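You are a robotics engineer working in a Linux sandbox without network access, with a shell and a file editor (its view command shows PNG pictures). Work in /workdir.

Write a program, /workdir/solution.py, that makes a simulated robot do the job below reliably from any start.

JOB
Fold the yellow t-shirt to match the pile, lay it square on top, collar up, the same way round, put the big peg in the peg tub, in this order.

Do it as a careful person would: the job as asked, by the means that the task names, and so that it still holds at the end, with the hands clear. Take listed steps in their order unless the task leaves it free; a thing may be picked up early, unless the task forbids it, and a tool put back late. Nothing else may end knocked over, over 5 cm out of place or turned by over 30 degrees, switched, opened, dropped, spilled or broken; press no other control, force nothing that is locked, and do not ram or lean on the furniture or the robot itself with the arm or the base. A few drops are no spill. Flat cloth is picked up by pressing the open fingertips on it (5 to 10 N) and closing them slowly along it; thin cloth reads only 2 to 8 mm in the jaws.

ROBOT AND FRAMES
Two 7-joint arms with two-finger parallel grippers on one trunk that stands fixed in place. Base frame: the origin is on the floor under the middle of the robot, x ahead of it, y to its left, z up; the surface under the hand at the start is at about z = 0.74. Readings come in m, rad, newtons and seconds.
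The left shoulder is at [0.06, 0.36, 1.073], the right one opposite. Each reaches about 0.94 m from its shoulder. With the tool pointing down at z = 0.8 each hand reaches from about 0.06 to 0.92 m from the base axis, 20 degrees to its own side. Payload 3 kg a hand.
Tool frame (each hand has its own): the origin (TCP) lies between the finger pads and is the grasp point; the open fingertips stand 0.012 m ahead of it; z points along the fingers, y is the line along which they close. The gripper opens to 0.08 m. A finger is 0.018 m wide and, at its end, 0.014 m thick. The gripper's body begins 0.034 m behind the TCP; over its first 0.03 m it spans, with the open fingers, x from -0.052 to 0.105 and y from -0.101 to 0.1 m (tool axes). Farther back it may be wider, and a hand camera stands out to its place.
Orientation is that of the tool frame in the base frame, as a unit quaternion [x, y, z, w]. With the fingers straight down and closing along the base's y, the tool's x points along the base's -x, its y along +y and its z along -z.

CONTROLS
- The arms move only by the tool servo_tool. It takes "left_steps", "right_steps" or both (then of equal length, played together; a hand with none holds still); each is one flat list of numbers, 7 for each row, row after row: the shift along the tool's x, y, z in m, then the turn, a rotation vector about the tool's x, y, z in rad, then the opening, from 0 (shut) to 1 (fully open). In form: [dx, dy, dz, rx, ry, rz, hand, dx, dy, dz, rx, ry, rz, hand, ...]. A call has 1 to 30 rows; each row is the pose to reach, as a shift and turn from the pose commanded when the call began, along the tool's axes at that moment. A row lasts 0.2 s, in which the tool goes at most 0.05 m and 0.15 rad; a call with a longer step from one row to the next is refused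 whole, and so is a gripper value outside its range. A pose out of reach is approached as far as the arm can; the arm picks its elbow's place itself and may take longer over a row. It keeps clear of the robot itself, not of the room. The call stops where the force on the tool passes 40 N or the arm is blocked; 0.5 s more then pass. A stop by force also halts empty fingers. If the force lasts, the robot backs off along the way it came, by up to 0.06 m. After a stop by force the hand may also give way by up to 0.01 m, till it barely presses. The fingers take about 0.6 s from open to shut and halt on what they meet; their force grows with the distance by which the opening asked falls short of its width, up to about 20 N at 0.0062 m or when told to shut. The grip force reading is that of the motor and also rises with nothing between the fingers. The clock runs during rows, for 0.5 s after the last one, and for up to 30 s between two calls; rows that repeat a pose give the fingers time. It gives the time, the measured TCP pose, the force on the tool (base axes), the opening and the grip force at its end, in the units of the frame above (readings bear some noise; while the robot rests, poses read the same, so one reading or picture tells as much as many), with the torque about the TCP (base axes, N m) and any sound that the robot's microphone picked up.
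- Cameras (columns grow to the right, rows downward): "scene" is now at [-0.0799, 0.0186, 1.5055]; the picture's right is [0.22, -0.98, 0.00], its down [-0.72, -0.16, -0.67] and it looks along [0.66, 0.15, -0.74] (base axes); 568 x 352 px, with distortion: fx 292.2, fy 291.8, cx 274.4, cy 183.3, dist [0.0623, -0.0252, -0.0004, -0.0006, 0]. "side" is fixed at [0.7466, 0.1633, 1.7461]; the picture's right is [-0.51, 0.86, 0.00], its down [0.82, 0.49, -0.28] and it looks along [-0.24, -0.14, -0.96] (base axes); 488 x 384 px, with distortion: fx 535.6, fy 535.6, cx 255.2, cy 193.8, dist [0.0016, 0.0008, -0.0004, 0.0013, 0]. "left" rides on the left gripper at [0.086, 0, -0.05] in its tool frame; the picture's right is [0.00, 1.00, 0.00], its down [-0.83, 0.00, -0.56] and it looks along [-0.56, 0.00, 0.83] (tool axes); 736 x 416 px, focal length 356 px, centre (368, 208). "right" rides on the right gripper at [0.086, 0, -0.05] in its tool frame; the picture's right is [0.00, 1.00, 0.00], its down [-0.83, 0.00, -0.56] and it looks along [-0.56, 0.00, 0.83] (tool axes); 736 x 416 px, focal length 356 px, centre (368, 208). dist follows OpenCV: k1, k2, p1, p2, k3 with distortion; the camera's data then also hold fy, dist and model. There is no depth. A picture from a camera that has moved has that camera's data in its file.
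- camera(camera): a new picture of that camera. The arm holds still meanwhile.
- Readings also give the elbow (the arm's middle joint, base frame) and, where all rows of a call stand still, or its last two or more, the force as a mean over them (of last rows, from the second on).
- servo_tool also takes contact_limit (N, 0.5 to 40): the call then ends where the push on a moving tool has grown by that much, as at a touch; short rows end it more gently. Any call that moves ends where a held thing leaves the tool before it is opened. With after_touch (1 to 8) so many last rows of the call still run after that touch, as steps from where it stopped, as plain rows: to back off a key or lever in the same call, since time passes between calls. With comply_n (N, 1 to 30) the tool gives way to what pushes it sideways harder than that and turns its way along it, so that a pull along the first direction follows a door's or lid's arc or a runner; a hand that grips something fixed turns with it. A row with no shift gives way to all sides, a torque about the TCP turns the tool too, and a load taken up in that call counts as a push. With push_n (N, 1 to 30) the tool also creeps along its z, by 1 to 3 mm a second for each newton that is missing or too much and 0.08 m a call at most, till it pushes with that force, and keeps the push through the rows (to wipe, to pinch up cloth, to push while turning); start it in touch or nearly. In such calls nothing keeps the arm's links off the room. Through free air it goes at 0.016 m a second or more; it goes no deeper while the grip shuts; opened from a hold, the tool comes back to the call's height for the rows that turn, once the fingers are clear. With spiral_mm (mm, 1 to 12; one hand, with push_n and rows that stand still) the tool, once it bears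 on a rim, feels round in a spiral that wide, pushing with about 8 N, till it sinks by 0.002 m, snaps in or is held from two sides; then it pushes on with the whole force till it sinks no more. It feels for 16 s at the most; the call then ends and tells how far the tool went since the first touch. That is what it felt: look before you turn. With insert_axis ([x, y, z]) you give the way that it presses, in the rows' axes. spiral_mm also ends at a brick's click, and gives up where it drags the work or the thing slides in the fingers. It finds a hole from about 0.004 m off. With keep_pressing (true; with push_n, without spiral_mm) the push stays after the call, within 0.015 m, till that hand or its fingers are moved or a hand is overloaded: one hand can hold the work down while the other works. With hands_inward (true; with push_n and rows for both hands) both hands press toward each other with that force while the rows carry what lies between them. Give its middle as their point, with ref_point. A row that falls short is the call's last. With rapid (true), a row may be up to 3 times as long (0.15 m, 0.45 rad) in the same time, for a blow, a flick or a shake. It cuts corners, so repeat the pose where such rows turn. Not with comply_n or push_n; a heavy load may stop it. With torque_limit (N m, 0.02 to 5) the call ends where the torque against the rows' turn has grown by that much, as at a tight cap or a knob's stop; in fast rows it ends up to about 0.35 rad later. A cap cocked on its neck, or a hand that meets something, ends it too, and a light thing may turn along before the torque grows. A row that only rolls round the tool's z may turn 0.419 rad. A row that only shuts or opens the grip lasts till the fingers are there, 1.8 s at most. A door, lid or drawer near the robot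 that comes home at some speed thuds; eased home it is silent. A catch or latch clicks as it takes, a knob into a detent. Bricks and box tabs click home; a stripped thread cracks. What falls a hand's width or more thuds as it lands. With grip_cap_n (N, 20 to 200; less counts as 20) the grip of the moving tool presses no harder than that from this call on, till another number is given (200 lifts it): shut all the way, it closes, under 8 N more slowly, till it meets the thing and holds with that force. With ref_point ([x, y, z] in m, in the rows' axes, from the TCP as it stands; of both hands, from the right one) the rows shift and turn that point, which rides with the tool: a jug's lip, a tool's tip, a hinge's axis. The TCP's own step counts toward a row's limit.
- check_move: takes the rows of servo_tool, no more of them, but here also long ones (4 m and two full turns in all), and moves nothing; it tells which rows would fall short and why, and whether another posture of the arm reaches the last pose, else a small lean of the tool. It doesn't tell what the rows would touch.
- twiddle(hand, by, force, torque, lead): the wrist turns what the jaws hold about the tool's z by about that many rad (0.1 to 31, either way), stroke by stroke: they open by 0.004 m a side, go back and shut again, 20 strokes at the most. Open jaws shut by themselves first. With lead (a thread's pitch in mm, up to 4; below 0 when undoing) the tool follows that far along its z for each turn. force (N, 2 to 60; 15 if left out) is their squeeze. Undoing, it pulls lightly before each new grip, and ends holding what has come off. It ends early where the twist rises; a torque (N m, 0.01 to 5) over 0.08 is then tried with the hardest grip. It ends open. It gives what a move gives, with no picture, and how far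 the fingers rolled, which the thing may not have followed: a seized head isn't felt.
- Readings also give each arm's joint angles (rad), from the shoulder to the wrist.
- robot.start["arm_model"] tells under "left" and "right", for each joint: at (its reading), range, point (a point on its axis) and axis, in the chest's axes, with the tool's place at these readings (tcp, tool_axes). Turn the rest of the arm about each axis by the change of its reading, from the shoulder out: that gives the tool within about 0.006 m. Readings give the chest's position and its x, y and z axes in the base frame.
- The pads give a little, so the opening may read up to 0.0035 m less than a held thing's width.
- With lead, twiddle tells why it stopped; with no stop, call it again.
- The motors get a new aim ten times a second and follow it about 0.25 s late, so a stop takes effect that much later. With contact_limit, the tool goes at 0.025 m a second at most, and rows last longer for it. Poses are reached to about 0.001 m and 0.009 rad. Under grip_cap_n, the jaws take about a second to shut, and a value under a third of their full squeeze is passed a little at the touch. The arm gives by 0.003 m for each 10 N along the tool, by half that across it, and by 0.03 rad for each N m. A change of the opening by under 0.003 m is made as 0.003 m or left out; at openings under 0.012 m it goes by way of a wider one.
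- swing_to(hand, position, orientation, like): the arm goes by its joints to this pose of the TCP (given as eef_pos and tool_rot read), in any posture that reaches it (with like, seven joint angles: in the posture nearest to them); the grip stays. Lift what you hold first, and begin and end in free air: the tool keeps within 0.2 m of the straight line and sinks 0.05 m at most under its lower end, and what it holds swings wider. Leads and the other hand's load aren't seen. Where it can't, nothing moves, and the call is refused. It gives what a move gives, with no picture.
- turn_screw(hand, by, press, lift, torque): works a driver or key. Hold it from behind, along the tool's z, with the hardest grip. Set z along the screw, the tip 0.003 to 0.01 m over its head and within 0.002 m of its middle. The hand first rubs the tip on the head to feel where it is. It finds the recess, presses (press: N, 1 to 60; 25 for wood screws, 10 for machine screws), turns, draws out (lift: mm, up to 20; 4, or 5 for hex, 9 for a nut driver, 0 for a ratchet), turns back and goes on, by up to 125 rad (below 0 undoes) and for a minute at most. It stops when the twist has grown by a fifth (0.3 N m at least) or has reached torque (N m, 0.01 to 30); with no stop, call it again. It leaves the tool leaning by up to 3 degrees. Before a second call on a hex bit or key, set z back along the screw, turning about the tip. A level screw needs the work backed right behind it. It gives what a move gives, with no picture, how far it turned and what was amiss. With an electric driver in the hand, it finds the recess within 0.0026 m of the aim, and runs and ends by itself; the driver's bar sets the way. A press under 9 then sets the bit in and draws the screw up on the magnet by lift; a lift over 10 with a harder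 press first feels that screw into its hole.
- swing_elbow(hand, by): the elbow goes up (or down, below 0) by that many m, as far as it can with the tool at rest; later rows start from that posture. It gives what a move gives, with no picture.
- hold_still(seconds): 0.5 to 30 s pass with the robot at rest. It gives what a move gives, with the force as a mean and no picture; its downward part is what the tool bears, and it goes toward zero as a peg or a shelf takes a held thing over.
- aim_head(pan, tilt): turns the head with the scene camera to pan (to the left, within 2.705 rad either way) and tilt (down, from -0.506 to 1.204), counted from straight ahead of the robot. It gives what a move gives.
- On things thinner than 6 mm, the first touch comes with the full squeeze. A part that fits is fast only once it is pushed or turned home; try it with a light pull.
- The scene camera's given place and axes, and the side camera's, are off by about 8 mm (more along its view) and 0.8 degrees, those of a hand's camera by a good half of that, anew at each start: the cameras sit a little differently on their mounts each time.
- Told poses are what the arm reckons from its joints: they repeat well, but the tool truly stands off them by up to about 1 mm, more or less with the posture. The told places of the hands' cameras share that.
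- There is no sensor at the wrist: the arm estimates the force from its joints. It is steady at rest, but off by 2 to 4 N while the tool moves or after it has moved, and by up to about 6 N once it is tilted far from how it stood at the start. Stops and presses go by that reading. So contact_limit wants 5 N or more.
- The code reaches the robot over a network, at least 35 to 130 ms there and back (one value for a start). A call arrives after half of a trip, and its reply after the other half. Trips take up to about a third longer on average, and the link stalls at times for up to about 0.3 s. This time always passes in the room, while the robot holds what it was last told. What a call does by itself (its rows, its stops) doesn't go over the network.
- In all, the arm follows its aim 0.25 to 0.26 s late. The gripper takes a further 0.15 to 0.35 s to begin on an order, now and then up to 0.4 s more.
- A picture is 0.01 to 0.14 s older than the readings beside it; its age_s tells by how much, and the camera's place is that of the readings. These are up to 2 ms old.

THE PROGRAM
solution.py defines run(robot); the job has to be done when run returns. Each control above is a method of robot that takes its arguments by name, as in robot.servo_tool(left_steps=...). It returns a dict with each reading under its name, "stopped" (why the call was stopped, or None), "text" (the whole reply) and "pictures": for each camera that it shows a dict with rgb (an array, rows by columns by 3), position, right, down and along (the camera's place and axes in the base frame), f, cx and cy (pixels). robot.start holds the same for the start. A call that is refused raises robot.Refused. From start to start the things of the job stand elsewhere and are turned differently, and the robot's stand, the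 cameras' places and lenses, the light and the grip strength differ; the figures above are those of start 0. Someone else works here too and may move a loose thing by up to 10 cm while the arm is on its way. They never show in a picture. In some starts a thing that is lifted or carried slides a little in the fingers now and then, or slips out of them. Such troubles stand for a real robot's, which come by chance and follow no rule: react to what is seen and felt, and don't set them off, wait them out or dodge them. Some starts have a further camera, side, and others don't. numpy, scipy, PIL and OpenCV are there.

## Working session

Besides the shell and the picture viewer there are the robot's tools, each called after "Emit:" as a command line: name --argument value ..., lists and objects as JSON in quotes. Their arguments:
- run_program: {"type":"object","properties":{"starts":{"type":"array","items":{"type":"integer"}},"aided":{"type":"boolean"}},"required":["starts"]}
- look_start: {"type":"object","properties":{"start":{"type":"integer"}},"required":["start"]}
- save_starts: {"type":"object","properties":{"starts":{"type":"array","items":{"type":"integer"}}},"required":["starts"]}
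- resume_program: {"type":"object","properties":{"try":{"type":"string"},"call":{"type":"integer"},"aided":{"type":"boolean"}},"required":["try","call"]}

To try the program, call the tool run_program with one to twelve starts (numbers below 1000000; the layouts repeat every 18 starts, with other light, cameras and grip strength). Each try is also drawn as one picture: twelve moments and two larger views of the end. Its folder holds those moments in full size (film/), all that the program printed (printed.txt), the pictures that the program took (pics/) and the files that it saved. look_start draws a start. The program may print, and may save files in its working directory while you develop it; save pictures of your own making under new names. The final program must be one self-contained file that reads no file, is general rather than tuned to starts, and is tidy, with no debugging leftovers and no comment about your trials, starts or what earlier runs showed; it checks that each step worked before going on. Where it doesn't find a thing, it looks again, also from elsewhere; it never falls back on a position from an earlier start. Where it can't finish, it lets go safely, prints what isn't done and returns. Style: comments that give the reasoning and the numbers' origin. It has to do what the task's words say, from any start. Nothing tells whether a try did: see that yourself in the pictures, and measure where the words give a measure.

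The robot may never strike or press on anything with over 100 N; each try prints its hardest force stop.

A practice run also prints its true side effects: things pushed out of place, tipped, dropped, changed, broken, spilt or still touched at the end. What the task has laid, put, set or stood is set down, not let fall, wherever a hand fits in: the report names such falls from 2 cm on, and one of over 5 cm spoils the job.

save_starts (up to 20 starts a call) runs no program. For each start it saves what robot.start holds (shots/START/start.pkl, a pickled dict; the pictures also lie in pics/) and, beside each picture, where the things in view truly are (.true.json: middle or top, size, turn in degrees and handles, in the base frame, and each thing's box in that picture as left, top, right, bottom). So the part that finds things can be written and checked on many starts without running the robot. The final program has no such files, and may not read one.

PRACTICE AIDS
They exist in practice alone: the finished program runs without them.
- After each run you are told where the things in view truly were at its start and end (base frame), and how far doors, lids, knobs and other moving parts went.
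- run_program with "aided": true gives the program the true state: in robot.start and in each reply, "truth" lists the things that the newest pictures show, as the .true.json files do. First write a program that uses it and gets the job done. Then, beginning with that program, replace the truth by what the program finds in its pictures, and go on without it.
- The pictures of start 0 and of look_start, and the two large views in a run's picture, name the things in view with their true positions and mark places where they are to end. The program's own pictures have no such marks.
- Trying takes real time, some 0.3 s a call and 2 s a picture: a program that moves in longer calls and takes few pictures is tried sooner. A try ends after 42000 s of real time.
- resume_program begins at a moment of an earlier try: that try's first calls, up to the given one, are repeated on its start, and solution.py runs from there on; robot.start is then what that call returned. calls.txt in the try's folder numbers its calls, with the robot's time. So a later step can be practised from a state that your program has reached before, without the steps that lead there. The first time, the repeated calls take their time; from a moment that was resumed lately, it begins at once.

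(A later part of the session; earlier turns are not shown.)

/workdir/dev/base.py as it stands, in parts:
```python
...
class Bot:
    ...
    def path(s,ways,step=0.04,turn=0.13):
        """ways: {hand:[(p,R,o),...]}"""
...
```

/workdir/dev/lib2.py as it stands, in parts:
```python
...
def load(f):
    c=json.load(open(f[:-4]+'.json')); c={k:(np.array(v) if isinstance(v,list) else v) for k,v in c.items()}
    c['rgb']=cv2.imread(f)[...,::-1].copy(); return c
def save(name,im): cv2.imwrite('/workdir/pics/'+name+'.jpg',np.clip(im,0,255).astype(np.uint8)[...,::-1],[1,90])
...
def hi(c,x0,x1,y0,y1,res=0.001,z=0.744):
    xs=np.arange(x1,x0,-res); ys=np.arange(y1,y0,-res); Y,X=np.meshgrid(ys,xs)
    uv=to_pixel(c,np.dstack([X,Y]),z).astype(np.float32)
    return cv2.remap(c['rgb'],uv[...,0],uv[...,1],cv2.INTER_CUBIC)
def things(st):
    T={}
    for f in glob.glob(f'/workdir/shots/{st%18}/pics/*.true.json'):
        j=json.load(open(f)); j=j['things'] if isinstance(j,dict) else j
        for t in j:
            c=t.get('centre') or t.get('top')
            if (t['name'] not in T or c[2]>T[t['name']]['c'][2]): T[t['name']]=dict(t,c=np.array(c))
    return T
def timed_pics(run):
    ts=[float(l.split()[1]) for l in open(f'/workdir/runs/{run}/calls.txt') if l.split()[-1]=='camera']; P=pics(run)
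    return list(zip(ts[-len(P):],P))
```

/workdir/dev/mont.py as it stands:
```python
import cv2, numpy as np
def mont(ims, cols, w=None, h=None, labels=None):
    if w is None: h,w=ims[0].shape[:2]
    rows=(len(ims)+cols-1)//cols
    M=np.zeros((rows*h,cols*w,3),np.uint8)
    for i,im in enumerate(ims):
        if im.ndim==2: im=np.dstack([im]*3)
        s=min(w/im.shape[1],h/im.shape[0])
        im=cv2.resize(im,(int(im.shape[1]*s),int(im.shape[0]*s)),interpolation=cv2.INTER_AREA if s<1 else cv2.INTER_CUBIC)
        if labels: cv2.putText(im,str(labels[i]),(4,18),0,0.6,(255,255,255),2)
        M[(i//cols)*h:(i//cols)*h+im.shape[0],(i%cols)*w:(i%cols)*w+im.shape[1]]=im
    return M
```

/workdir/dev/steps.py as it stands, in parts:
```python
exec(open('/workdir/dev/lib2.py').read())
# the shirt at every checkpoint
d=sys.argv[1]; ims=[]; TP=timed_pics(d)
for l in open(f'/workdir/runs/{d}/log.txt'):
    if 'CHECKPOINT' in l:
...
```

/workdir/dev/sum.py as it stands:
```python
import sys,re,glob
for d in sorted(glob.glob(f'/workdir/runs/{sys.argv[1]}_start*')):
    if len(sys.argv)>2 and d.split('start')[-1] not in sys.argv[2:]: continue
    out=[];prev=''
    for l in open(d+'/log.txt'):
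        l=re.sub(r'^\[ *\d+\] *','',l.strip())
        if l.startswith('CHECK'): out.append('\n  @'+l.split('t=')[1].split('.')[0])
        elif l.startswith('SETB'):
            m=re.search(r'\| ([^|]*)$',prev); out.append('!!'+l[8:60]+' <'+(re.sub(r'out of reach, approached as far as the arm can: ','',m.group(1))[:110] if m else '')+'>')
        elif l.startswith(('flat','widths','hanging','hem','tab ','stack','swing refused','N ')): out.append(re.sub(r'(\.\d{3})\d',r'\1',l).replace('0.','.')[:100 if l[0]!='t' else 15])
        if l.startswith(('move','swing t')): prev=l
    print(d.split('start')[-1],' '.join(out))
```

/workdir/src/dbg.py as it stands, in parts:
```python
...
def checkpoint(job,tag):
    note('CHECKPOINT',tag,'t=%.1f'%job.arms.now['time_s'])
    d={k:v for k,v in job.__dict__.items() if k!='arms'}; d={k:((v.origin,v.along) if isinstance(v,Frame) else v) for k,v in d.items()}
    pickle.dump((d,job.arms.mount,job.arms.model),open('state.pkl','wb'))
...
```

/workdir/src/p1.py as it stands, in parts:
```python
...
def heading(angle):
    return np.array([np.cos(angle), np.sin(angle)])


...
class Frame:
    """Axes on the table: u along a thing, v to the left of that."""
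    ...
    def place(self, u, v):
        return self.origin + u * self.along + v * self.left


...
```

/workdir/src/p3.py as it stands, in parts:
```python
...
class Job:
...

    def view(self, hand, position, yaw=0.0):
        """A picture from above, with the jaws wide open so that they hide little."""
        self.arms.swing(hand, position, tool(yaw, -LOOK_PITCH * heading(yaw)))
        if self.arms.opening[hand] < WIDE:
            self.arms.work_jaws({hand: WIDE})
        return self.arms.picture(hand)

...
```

Emit:
run_program --starts '[558,559,561,563,566,567,568,569,570,573,574,575]' --aided true

```text
start 558: the program ran to its end; ended at 334 s after 146 calls; force stops 0; side effects: none; picture: runs/029_start558/film.png
truly, at the start (base frame, m): yellow t-shirt middle [0.519, 0.344, 0.762], its own corners (two of the hem, then the upper outer ends) [[0.47, 0.318, 0.743], [0.523, 0.35, 0.742], [0.555, 0.284, 0.741], [0.47, 0.457, 0.742]], the middle of its top edge [0.563, 0.381, 0.742], 22% lying open; big peg middle [0.694, -0.053, 0.748], turned -11.0 degrees; peg tub top [0.65, -0.256, 0.744], turned 26.0 degrees; peg tub middle [0.65, -0.256, 0.765], turned 26.0 degrees; folded yellow t-shirt middle [0.411, -0.269, 0.771], turned -92.0 degrees; folded yellow t-shirt middle [0.409, -0.28, 0.75], turned -95.0 degrees
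truly, at the end (base frame, m): yellow t-shirt middle [0.396, -0.244, 0.799], its own corners (two of the hem, then the upper outer ends) [[0.489, -0.225, 0.783], [0.424, -0.168, 0.758], [0.387, -0.306, 0.789], [0.41, -0.228, 0.8]], the middle of its top edge [0.516, -0.272, 0.783], 28% lying open; big peg middle [0.649, -0.258, 0.752], turned 179.0 degrees; peg tub top [0.651, -0.256, 0.744], turned 26.0 degrees

start 559: the program ran to its end; ended at 280 s after 139 calls; force stops 0; side effects: none; picture: runs/029_start559/film.png
truly, at the start (base frame, m): yellow t-shirt middle [0.578, 0.22, 0.762], its own corners (two of the hem, then the upper outer ends) [[0.542, 0.178, 0.743], [0.579, 0.227, 0.742], [0.634, 0.178, 0.741], [0.49, 0.306, 0.741]], the middle of its top edge [0.605, 0.271, 0.742], 22% lying open; big peg middle [0.707, -0.155, 0.748], turned -16.0 degrees; peg tub top [0.68, -0.37, 0.744], turned -90.0 degrees; folded yellow t-shirt middle [0.459, -0.298, 0.771], turned -87.0 degrees; folded yellow t-shirt middle [0.46, -0.305, 0.75], turned -89.0 degrees; peg tub middle [0.68, -0.37, 0.765], turned -90.0 degrees
truly, at the end (base frame, m): yellow t-shirt middle [0.465, -0.293, 0.794], its own corners (two of the hem, then the upper outer ends) [[0.57, -0.262, 0.792], [0.572, -0.342, 0.803], [0.464, -0.326, 0.792], [0.485, -0.244, 0.79]], the middle of its top edge [0.564, -0.291, 0.789], 27% lying open; big peg middle [0.68, -0.369, 0.752], turned -22.0 degrees; peg tub top [0.68, -0.37, 0.744], turned -90.0 degrees

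start 561: the program ran to its end; ended at 303 s after 141 calls; force stops 0; side effects: none; picture: runs/029_start561/film.png
truly, at the start (base frame, m): yellow t-shirt middle [0.387, 0.136, 0.762], its own corners (two of the hem, then the upper outer ends) [[0.332, 0.128, 0.743], [0.392, 0.14, 0.742], [0.4, 0.067, 0.741], [0.379, 0.258, 0.742]], the middle of its top edge [0.441, 0.156, 0.742], 22% lying open; big peg middle [0.76, -0.246, 0.748], turned -3.0 degrees; peg tub top [0.58, -0.47, 0.744], turned -90.0 degrees; peg tub middle [0.58, -0.47, 0.765], turned -90.0 degrees; folded yellow t-shirt middle [0.364, -0.337, 0.771], turned -88.0 degrees; folded yellow t-shirt middle [0.364, -0.345, 0.75], turned -91.0 degrees
truly, at the end (base frame, m): yellow t-shirt middle [0.371, -0.331, 0.795], its own corners (two of the hem, then the upper outer ends) [[0.477, -0.294, 0.792], [0.468, -0.362, 0.795], [0.369, -0.374, 0.792], [0.365, -0.282, 0.79]], the middle of its top edge [0.477, -0.343, 0.791], 26% lying open; big peg middle [0.582, -0.47, 0.752], turned 112.0 degrees; peg tub top [0.58, -0.47, 0.744], turned -90.0 degrees

start 563: the program ran to its end; ended at 1021 s after 1117 calls; force stops 0; side effects: none; picture: runs/029_start563/film.png
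truly, at the start (base frame, m): yellow t-shirt middle [0.539, 0.324, 0.762], its own corners (two of the hem, then the upper outer ends) [[0.485, 0.312, 0.743], [0.544, 0.329, 0.742], [0.559, 0.257, 0.741], [0.518, 0.446, 0.742]], the middle of its top edge [0.591, 0.35, 0.742], 22% lying open; big peg middle [0.831, -0.209, 0.748], turned 159.0 degrees; peg tub top [0.73, -0.32, 0.744], turned -90.0 degrees; folded yellow t-shirt middle [0.52, -0.198, 0.771], turned -88.0 degrees; folded yellow t-shirt middle [0.52, -0.205, 0.75], turned -90.0 degrees; peg tub middle [0.73, -0.32, 0.765], turned -90.0 degrees
truly, at the end (base frame, m): yellow t-shirt middle [0.678, 0.08, 0.753], its own corners (two of the hem, then the upper outer ends) [[0.786, 0.092, 0.754], [0.751, 0.005, 0.752], [0.671, 0.033, 0.748], [0.709, 0.079, 0.749]], the middle of its top edge [0.776, 0.069, 0.754], 31% lying open; big peg middle [0.831, -0.209, 0.748], turned 159.0 degrees; peg tub top [0.73, -0.32, 0.744], turned -90.0 degrees; folded yellow t-shirt middle [0.52, -0.198, 0.771], turned -88.0 degrees; folded yellow t-shirt middle [0.52, -0.205, 0.75], turned -90.0 degrees

start 566: the program ran to its end; ended at 383 s after 181 calls; force stops 3, the hardest at 51 N; side effects: none; picture: runs/029_start566/film.png
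truly, at the start (base frame, m): yellow t-shirt middle [0.487, 0.113, 0.762], its own corners (two of the hem, then the upper outer ends) [[0.432, 0.105, 0.743], [0.492, 0.117, 0.742], [0.5, 0.044, 0.741], [0.478, 0.235, 0.742]], the middle of its top edge [0.541, 0.133, 0.742], 22% lying open; big peg middle [0.595, -0.121, 0.748], turned 50.0 degrees; peg tub top [0.63, -0.47, 0.744], turned -90.0 degrees; folded yellow t-shirt middle [0.424, -0.367, 0.771], turned -90.0 degrees; folded yellow t-shirt middle [0.423, -0.376, 0.75], turned -93.0 degrees; peg tub middle [0.63, -0.47, 0.765], turned -90.0 degrees
truly, at the end (base frame, m): yellow t-shirt middle [0.558, 0.112, 0.745], its own corners (two of the hem, then the upper outer ends) [[0.783, 0.242, 0.742], [0.771, 0.019, 0.753], [0.469, 0.036, 0.762], [0.462, 0.336, 0.741]], the middle of its top edge [0.359, 0.094, 0.742], 78% lying open; big peg middle [0.633, -0.47, 0.752], turned 150.0 degrees; peg tub top [0.63, -0.47, 0.744], turned -90.0 degrees

start 567: the program ran to its end; ended at 316 s after 152 calls; force stops 0; side effects: none; picture: runs/029_start567/film.png
truly, at the start (base frame, m): yellow t-shirt middle [0.433, 0.315, 0.762], its own corners (two of the hem, then the upper outer ends) [[0.382, 0.292, 0.743], [0.437, 0.32, 0.742], [0.464, 0.252, 0.741], [0.39, 0.43, 0.742]], the middle of its top edge [0.479, 0.349, 0.742], 22% lying open; big peg middle [0.616, -0.028, 0.748], turned 124.0 degrees; peg tub top [0.58, -0.37, 0.744], turned -90.0 degrees; folded yellow t-shirt middle [0.403, -0.166, 0.771], turned -103.0 degrees; folded yellow t-shirt middle [0.399, -0.176, 0.75], turned -106.0 degrees; peg tub middle [0.58, -0.37, 0.765], turned -90.0 degrees
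truly, at the end (base frame, m): yellow t-shirt middle [0.4, -0.162, 0.794], its own corners (two of the hem, then the upper outer ends) [[0.505, -0.14, 0.794], [0.476, -0.242, 0.792], [0.401, -0.186, 0.791], [0.406, -0.114, 0.798]], the middle of its top edge [0.508, -0.187, 0.783], 31% lying open; big peg middle [0.582, -0.371, 0.752], turned 123.0 degrees; peg tub top [0.58, -0.37, 0.744], turned -90.0 degrees

start 568: the program ran to its end; ended at 319 s after 155 calls; force stops 0; side effects: none; picture: runs/029_start568/film.png
truly, at the start (base frame, m): yellow t-shirt middle [0.501, 0.436, 0.762], its own corners (two of the hem, then the upper outer ends) [[0.452, 0.409, 0.743], [0.504, 0.442, 0.742], [0.538, 0.377, 0.741], [0.448, 0.547, 0.742]], the middle of its top edge [0.544, 0.474, 0.742], 22% lying open; big peg middle [0.619, -0.097, 0.748], turned -74.0 degrees; peg tub top [0.63, -0.22, 0.744], turned -90.0 degrees; peg tub middle [0.63, -0.22, 0.765], turned -90.0 degrees; folded yellow t-shirt middle [0.415, -0.152, 0.771], turned -91.0 degrees; folded yellow t-shirt middle [0.413, -0.161, 0.75], turned -93.0 degrees
truly, at the end (base frame, m): yellow t-shirt middle [0.407, -0.151, 0.794], its own corners (two of the hem, then the upper outer ends) [[0.505, -0.104, 0.794], [0.505, -0.21, 0.791], [0.417, -0.175, 0.787], [0.385, -0.1, 0.79]], the middle of its top edge [0.515, -0.126, 0.783], 29% lying open; big peg middle [0.631, -0.22, 0.752], turned -7.0 degrees; peg tub top [0.63, -0.22, 0.744], turned -90.0 degrees

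start 569: the program ran to its end; ended at 339 s after 157 calls; force stops 0; side effects: none; picture: runs/029_start569/film.png
truly, at the start (base frame, m): yellow t-shirt middle [0.56, 0.16, 0.762], its own corners (two of the hem, then the upper outer ends) [[0.521, 0.12, 0.743], [0.562, 0.167, 0.742], [0.613, 0.114, 0.741], [0.478, 0.252, 0.742]], the middle of its top edge [0.591, 0.209, 0.742], 22% lying open; big peg middle [0.563, -0.169, 0.748], turned -4.0 degrees; peg tub top [0.63, -0.47, 0.744], turned -90.0 degrees; peg tub middle [0.63, -0.47, 0.765], turned -90.0 degrees; folded yellow t-shirt middle [0.403, -0.406, 0.771], turned -88.0 degrees; folded yellow t-shirt middle [0.402, -0.414, 0.75], turned -90.0 degrees
truly, at the end (base frame, m): yellow t-shirt middle [0.406, -0.407, 0.794], its own corners (two of the hem, then the upper outer ends) [[0.504, -0.374, 0.791], [0.512, -0.448, 0.794], [0.388, -0.472, 0.798], [0.411, -0.374, 0.798]], the middle of its top edge [0.51, -0.404, 0.789], 27% lying open; big peg middle [0.633, -0.469, 0.752], turned 148.0 degrees; peg tub top [0.63, -0.47, 0.744], turned -90.0 degrees

start 570: the program ran to its end; ended at 322 s after 152 calls; force stops 0; side effects: none; picture: runs/029_start570/film.png
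truly, at the start (base frame, m): yellow t-shirt middle [0.428, 0.203, 0.762], its own corners (two of the hem, then the upper outer ends) [[0.377, 0.181, 0.743], [0.433, 0.208, 0.742], [0.459, 0.139, 0.741], [0.389, 0.319, 0.742]], the middle of its top edge [0.476, 0.236, 0.742], 22% lying open; big peg middle [0.618, -0.071, 0.748], turned 5.0 degrees; peg tub top [0.58, -0.37, 0.744], turned -90.0 degrees; folded yellow t-shirt middle [0.37, -0.244, 0.771], turned -87.0 degrees; peg tub middle [0.58, -0.37, 0.765], turned -90.0 degrees; folded yellow t-shirt middle [0.37, -0.251, 0.75], turned -90.0 degrees
truly, at the end (base frame, m): yellow t-shirt middle [0.367, -0.243, 0.795], its own corners (two of the hem, then the upper outer ends) [[0.455, -0.191, 0.795], [0.458, -0.265, 0.798], [0.351, -0.307, 0.8], [0.417, -0.236, 0.786]], the middle of its top edge [0.464, -0.262, 0.785], 27% lying open; big peg middle [0.58, -0.372, 0.752], turned 124.0 degrees; peg tub top [0.58, -0.37, 0.744], turned -90.0 degrees

start 573: the program ran to its end; ended at 442 s after 196 calls; force stops 0; side effects: none; picture: runs/029_start573/film.png
truly, at the start (base frame, m): yellow t-shirt middle [0.392, 0.218, 0.762], its own corners (two of the hem, then the upper outer ends) [[0.341, 0.197, 0.743], [0.397, 0.223, 0.742], [0.422, 0.154, 0.741], [0.354, 0.335, 0.742]], the middle of its top edge [0.44, 0.25, 0.742], 22% lying open; big peg middle [0.593, -0.014, 0.748], turned -164.0 degrees; peg tub top [0.58, -0.37, 0.744], turned -90.0 degrees; folded yellow t-shirt middle [0.369, -0.32, 0.771], turned -88.0 degrees; peg tub middle [0.58, -0.37, 0.765], turned -90.0 degrees; folded yellow t-shirt middle [0.368, -0.327, 0.75], turned -90.0 degrees
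truly, at the end (base frame, m): yellow t-shirt middle [0.372, -0.313, 0.795], its own corners (two of the hem, then the upper outer ends) [[0.461, -0.29, 0.791], [0.469, -0.354, 0.793], [0.374, -0.363, 0.791], [0.384, -0.284, 0.789]], the middle of its top edge [0.474, -0.331, 0.786], 26% lying open; big peg middle [0.583, -0.369, 0.752], turned -20.0 degrees; peg tub top [0.58, -0.37, 0.744], turned -90.0 degrees

start 574: the program ran to its end; ended at 343 s after 156 calls; force stops 0; side effects: none; picture: runs/029_start574/film.png
truly, at the start (base frame, m): yellow t-shirt middle [0.48, 0.267, 0.762], its own corners (two of the hem, then the upper outer ends) [[0.431, 0.239, 0.743], [0.483, 0.273, 0.742], [0.518, 0.208, 0.741], [0.426, 0.378, 0.742]], the middle of its top edge [0.522, 0.306, 0.742], 22% lying open; big peg middle [0.697, -0.193, 0.748], turned -121.0 degrees; peg tub top [0.58, -0.37, 0.744], turned -90.0 degrees; folded yellow t-shirt middle [0.352, -0.332, 0.771], turned -88.0 degrees; peg tub middle [0.58, -0.37, 0.765], turned -90.0 degrees; folded yellow t-shirt middle [0.351, -0.339, 0.75], turned -90.0 degrees
truly, at the end (base frame, m): yellow t-shirt middle [0.348, -0.325, 0.795], its own corners (two of the hem, then the upper outer ends) [[0.442, -0.3, 0.794], [0.453, -0.367, 0.791], [0.346, -0.361, 0.794], [0.33, -0.273, 0.79]], the middle of its top edge [0.456, -0.308, 0.783], 27% lying open; big peg middle [0.581, -0.371, 0.752], turned -21.0 degrees; peg tub top [0.58, -0.37, 0.744], turned -90.0 degrees

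start 575: the program ran to its end; ended at 316 s after 167 calls; force stops 0; side effects: none; picture: runs/029_start575/film.png
truly, at the start (base frame, m): yellow t-shirt middle [0.627, 0.283, 0.762], its own corners (two of the hem, then the upper outer ends) [[0.572, 0.272, 0.743], [0.632, 0.288, 0.742], [0.645, 0.216, 0.741], [0.609, 0.405, 0.742]], the middle of its top edge [0.679, 0.308, 0.742], 22% lying open; big peg middle [0.811, -0.098, 0.748], turned -65.0 degrees; peg tub top [0.73, -0.32, 0.744], turned -90.0 degrees; folded yellow t-shirt middle [0.52, -0.155, 0.771], turned -88.0 degrees; folded yellow t-shirt middle [0.52, -0.162, 0.75], turned -90.0 degrees; peg tub middle [0.73, -0.32, 0.765], turned -90.0 degrees
truly, at the end (base frame, m): yellow t-shirt middle [0.697, 0.107, 0.756], its own corners (two of the hem, then the upper outer ends) [[0.812, 0.136, 0.752], [0.789, 0.038, 0.75], [0.686, 0.056, 0.745], [0.708, 0.172, 0.757]], the middle of its top edge [0.786, 0.118, 0.761], 28% lying open; big peg middle [0.729, -0.321, 0.752], turned -62.0 degrees; peg tub top [0.73, -0.32, 0.744], turned -90.0 degrees
```

```bash
cd /workdir; cat > dev/fin.py <<'E'
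exec(open('/workdir/dev/lib2.py').read())
# per run: the package on the table, and the finished pile
ims=[]
for d in sorted(glob.glob(f'/workdir/runs/{sys.argv[1]}_start*')):
    d=os.path.basename(d); st=d.split('start')[1]
    if len(sys.argv)>2 and st not in sys.argv[2:]: continue
    T=things(int(st))['folded yellow t-shirt']; p=T['c']; TP=timed_pics(d); tp=None
    for l in open(f'/workdir/runs/{d}/log.txt'):
        if 'CHECKPOINT' in l: t=float(l.split('t=')[1])
        if 'N pack' in l: tp=t; q=[float(x) for x in l.split('N pack [')[1].split(']')[0].split()]
    if tp is None: ims+=[np.zeros((280,280,3),np.uint8)]*2; continue
    im=hi(load(min(TP,key=lambda f:abs(f[0]-tp))[1]),q[0]-.14,q[0]+.14,q[1]-.14,q[1]+.14,0.001,0.752).copy(); cv2.putText(im,st,(3,16),0,0.55,(255,0,0),2); ims.append(im)
    C=[load(f) for t,f in TP if t>tp and 'right' in f]; C=[c for c in C if c['position'][2]>1.1 and np.linalg.norm(c['position'][:2]-p[:2])<0.1]
    if len(C)<2: ims.append(im*0); continue
    im=hi(C[-1] if C[-1]['position'][2]<1.25 else C[1],p[0]-0.14,p[0]+0.14,p[1]-0.14,p[1]+0.14,0.001,0.795).copy()
    fr=Frame(p[:2],heading(np.radians(T['yaw']+90)))
    cv2.polylines(im,[np.array([((p[:2]+0.14-fr.place(a*.1145,b*.0945))/0.001)[::-1] for a,b in((1,1),(1,-1),(-1,-1),(-1,1))]).astype(int)],True,(255,255,255),1)
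    ims.append(im)
save('a',mont(ims,6,250,250))
E
python3 dev/fin.py 029; python3 dev/sum.py 029 | sed -e 's/hem score [.0-9]*//g' -e 's/flat? \[[^@]*-\.3[0-9][0-9] [-.0-9]* [.0-9]*//' | tr -d '\n' | sed 's/ *\(5[5-7][0-9]\)   @/\n\1 @/g' | cut -c1-900
```

```text
558 @40  tab 1 .004 .004   @90  flat? [.694 .149] -4.000 .318 collar -.295 -.043 .003   @134  flat? [.782 .186] -1.000 .316 collar -.437 .007 .003   @163 widths [.266 .260 .283] collar -.439 -.013 .003 yaw -5.121   @205 widths [.185 .181 .182] collar -.440 -.007 .002 yaw -4.006 N across -.053 -.456 -.089 .003 .139   @251 N pack [.631 .082] -3.731 .212 .195 .917
559 @35  tab 1 .002 .004   @80     @112  flat? [.781 .191] -1.000 .318 collar -.439 .009 .003   @139 widths [.263 .259 .282] collar -.438 -.007 .003 yaw -5.386   @170 widths [.186 .180 .182] collar -.437 -.001 .002 yaw -6.232 N across -.058 -.458 -.095 .000 .139   @202 N pack [.625 .078] -5.332 .210 .186 .984
561 @41  tab 1 .001 .002   @90     @123  flat? [.781 .190] -2.000 .319 collar -.437 .001 .003   @153 widths [.249 .250 .263] collar -.439 -.007 .003 yaw -3.084   @188 widths [.185 .173 .170] collar -.439 -.001 .002 yaw -2.816 N across -.056 -.462 -.089 .002 .128   @220 N pack [.631 .091] .000 .218 .190 .921
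563 @39  tab 1 .001 .001   @80     @123  flat? [.804 .185] .000 .318 collar -.433 -.005 .002   @153 widths [.273 .271 .289] collar -.437 .005 .002 yaw -.631 !!a move was stopped: stopped in row 2 (right hand): t <stopped in row 2 (right hand): the held thing left the tool; the commanded pose is now the>   @181 widths [.274 .270 .284] collar -.435 .005 .002 yaw -1.250   @213 widths [.203 .200 .196] collar -.438 .005 .002 yaw -1.763 N across -.084 -.483 -.123 .001 .156   @252 N pack [.647 .106] -11.309 .220 .205 .913 swing refused !!CRASH  999, in __init__ < right hand row 1 (row 1: the arm is stretched; short by 0.025 m and 0.122 rad)>
566 @38  tab 1 .000 .000   @80    @112  tab 1 .005 .006   @157    @187  !!a move was stopped: stopped in row 3 (left hand): th <stopped in row 3 (left hand): the force on the tool passed its limit at 51 N (the readings>   @205  !!a move was stopped: stopped in row 5 (left hand): th <stopped in row 5 (left hand): the force on the tool passed its limit at 50 N (the readings>   @223  !!a move was stopped: stopped in row 5 (left hand): th <stopped in row 5 (left hand): the force on the tool passed its limit at 51 N (the readings>   @241  tab 1 .002 .002   @290     @322  flat? [.782 .189] -1.000 .314 collar -.434 .005 .002
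567 @64  tab 1 .003 .002   @108     @145  flat? [.778 .204] .000 .316 collar -.434 .011 .002   @178 widths [.265 .266 .267] collar -.436 .007 .002 yaw -2.188   @210 widths [.209 .205 .203] collar -.440 .009 .002 yaw -2.083 N across -.058 -.458 -.097 .001 .158   @242 N pack [.634 .105] .000 .220 .218 .922
568 @61  tab 1 .001 .004   @108     @142  flat? [.778 .205] -1.000 .318 collar -.433 .005 .002   @173 widths [.269 .268 .280] collar -.434 .005 .002 yaw -1.670   @217 widths [.203 .192 .181] collar -.439 .009 .002 yaw -4.190 N across -.046 -.451 -.078 .001 .138   @248 N pack [.636 .104] .000 .220 .204 .924
569 @40  tab -1 .001 .00   @80    @108     @140  flat? [.784 .187] .000 .318 collar -.436 -.001 .002   @169 widths [.259 .259 .280] collar -.440 -.003 .002 yaw -2.388   @210 widths [.182 .182 .184] collar -.438 .005 .002 yaw -1.406 N across -.063 -.467 -.098 .001 .140   @251 N pack [.627 .087] -.000 .214 .190 .962
570 @41  tab 1 .001 .005   @87     @127  flat? [.783 .189] -1.000 .319 collar -.441 .005 .002   @165 widths [.255 .252 .272] collar -.440 -.015 .002 yaw -3.376   @197 widths [.186 .181 .178] collar -.441 -.011 .002 yaw -2.220 N across -.057 -.463 -.093 .001 .134   @240 N pack [.663 .110] -11.712 .219 .204 .875
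573 @63  tab 1 .003 .002   @118    @154  tab -1 .004 .00   @202     @240  flat? [.776 .186] -2.000 .313 collar -.432 -.001 .003   @273 widths [.257 .251 .257] collar -.435 -.013 .002 yaw -2.689   @312 widths [.183 .183 .181] collar -.438 -.011 .003 yaw -1.950 N across -.050 -.452 -.085 .000 .134   @357 N pack [.626 .092] -4.085 .206 .191 .963
574 @38  tab -1 .001 .00   @85    @117     @154  flat? [.782 .188] 1.000 .317 collar -.434 .007 .003   @196 widths [.257 .259 .274] collar -.438 -.007 .002 yaw -2.258   @227 widths [.176 .180 .179] collar -.440 -.001 .002 yaw -.867 N across -.067 -.474 -.101 -.001 .136   @259 N pack [.651 .097] -13.495 .216 .191 .938
575 @35  tab 1 .001 .003   @81     @115  flat? [.803 .206] 1.000 .318 collar -.432 .005 .002   @144 widths [.267 .270 .280] collar -.435 .015 .002 yaw .539   @183 widths [.197 .193 .184] collar -.437 .011 .003 yaw -1.470 N across -.080 -.482 -.115 -.000 .138   @219 N pack [.661 .128] -7.594 .228 .204 .888 swing refused !!the right hand fell short of its goal < right hand row 1 (row 1: the arm is stretched; short by 0.031 m and 0.122 rad)>
```

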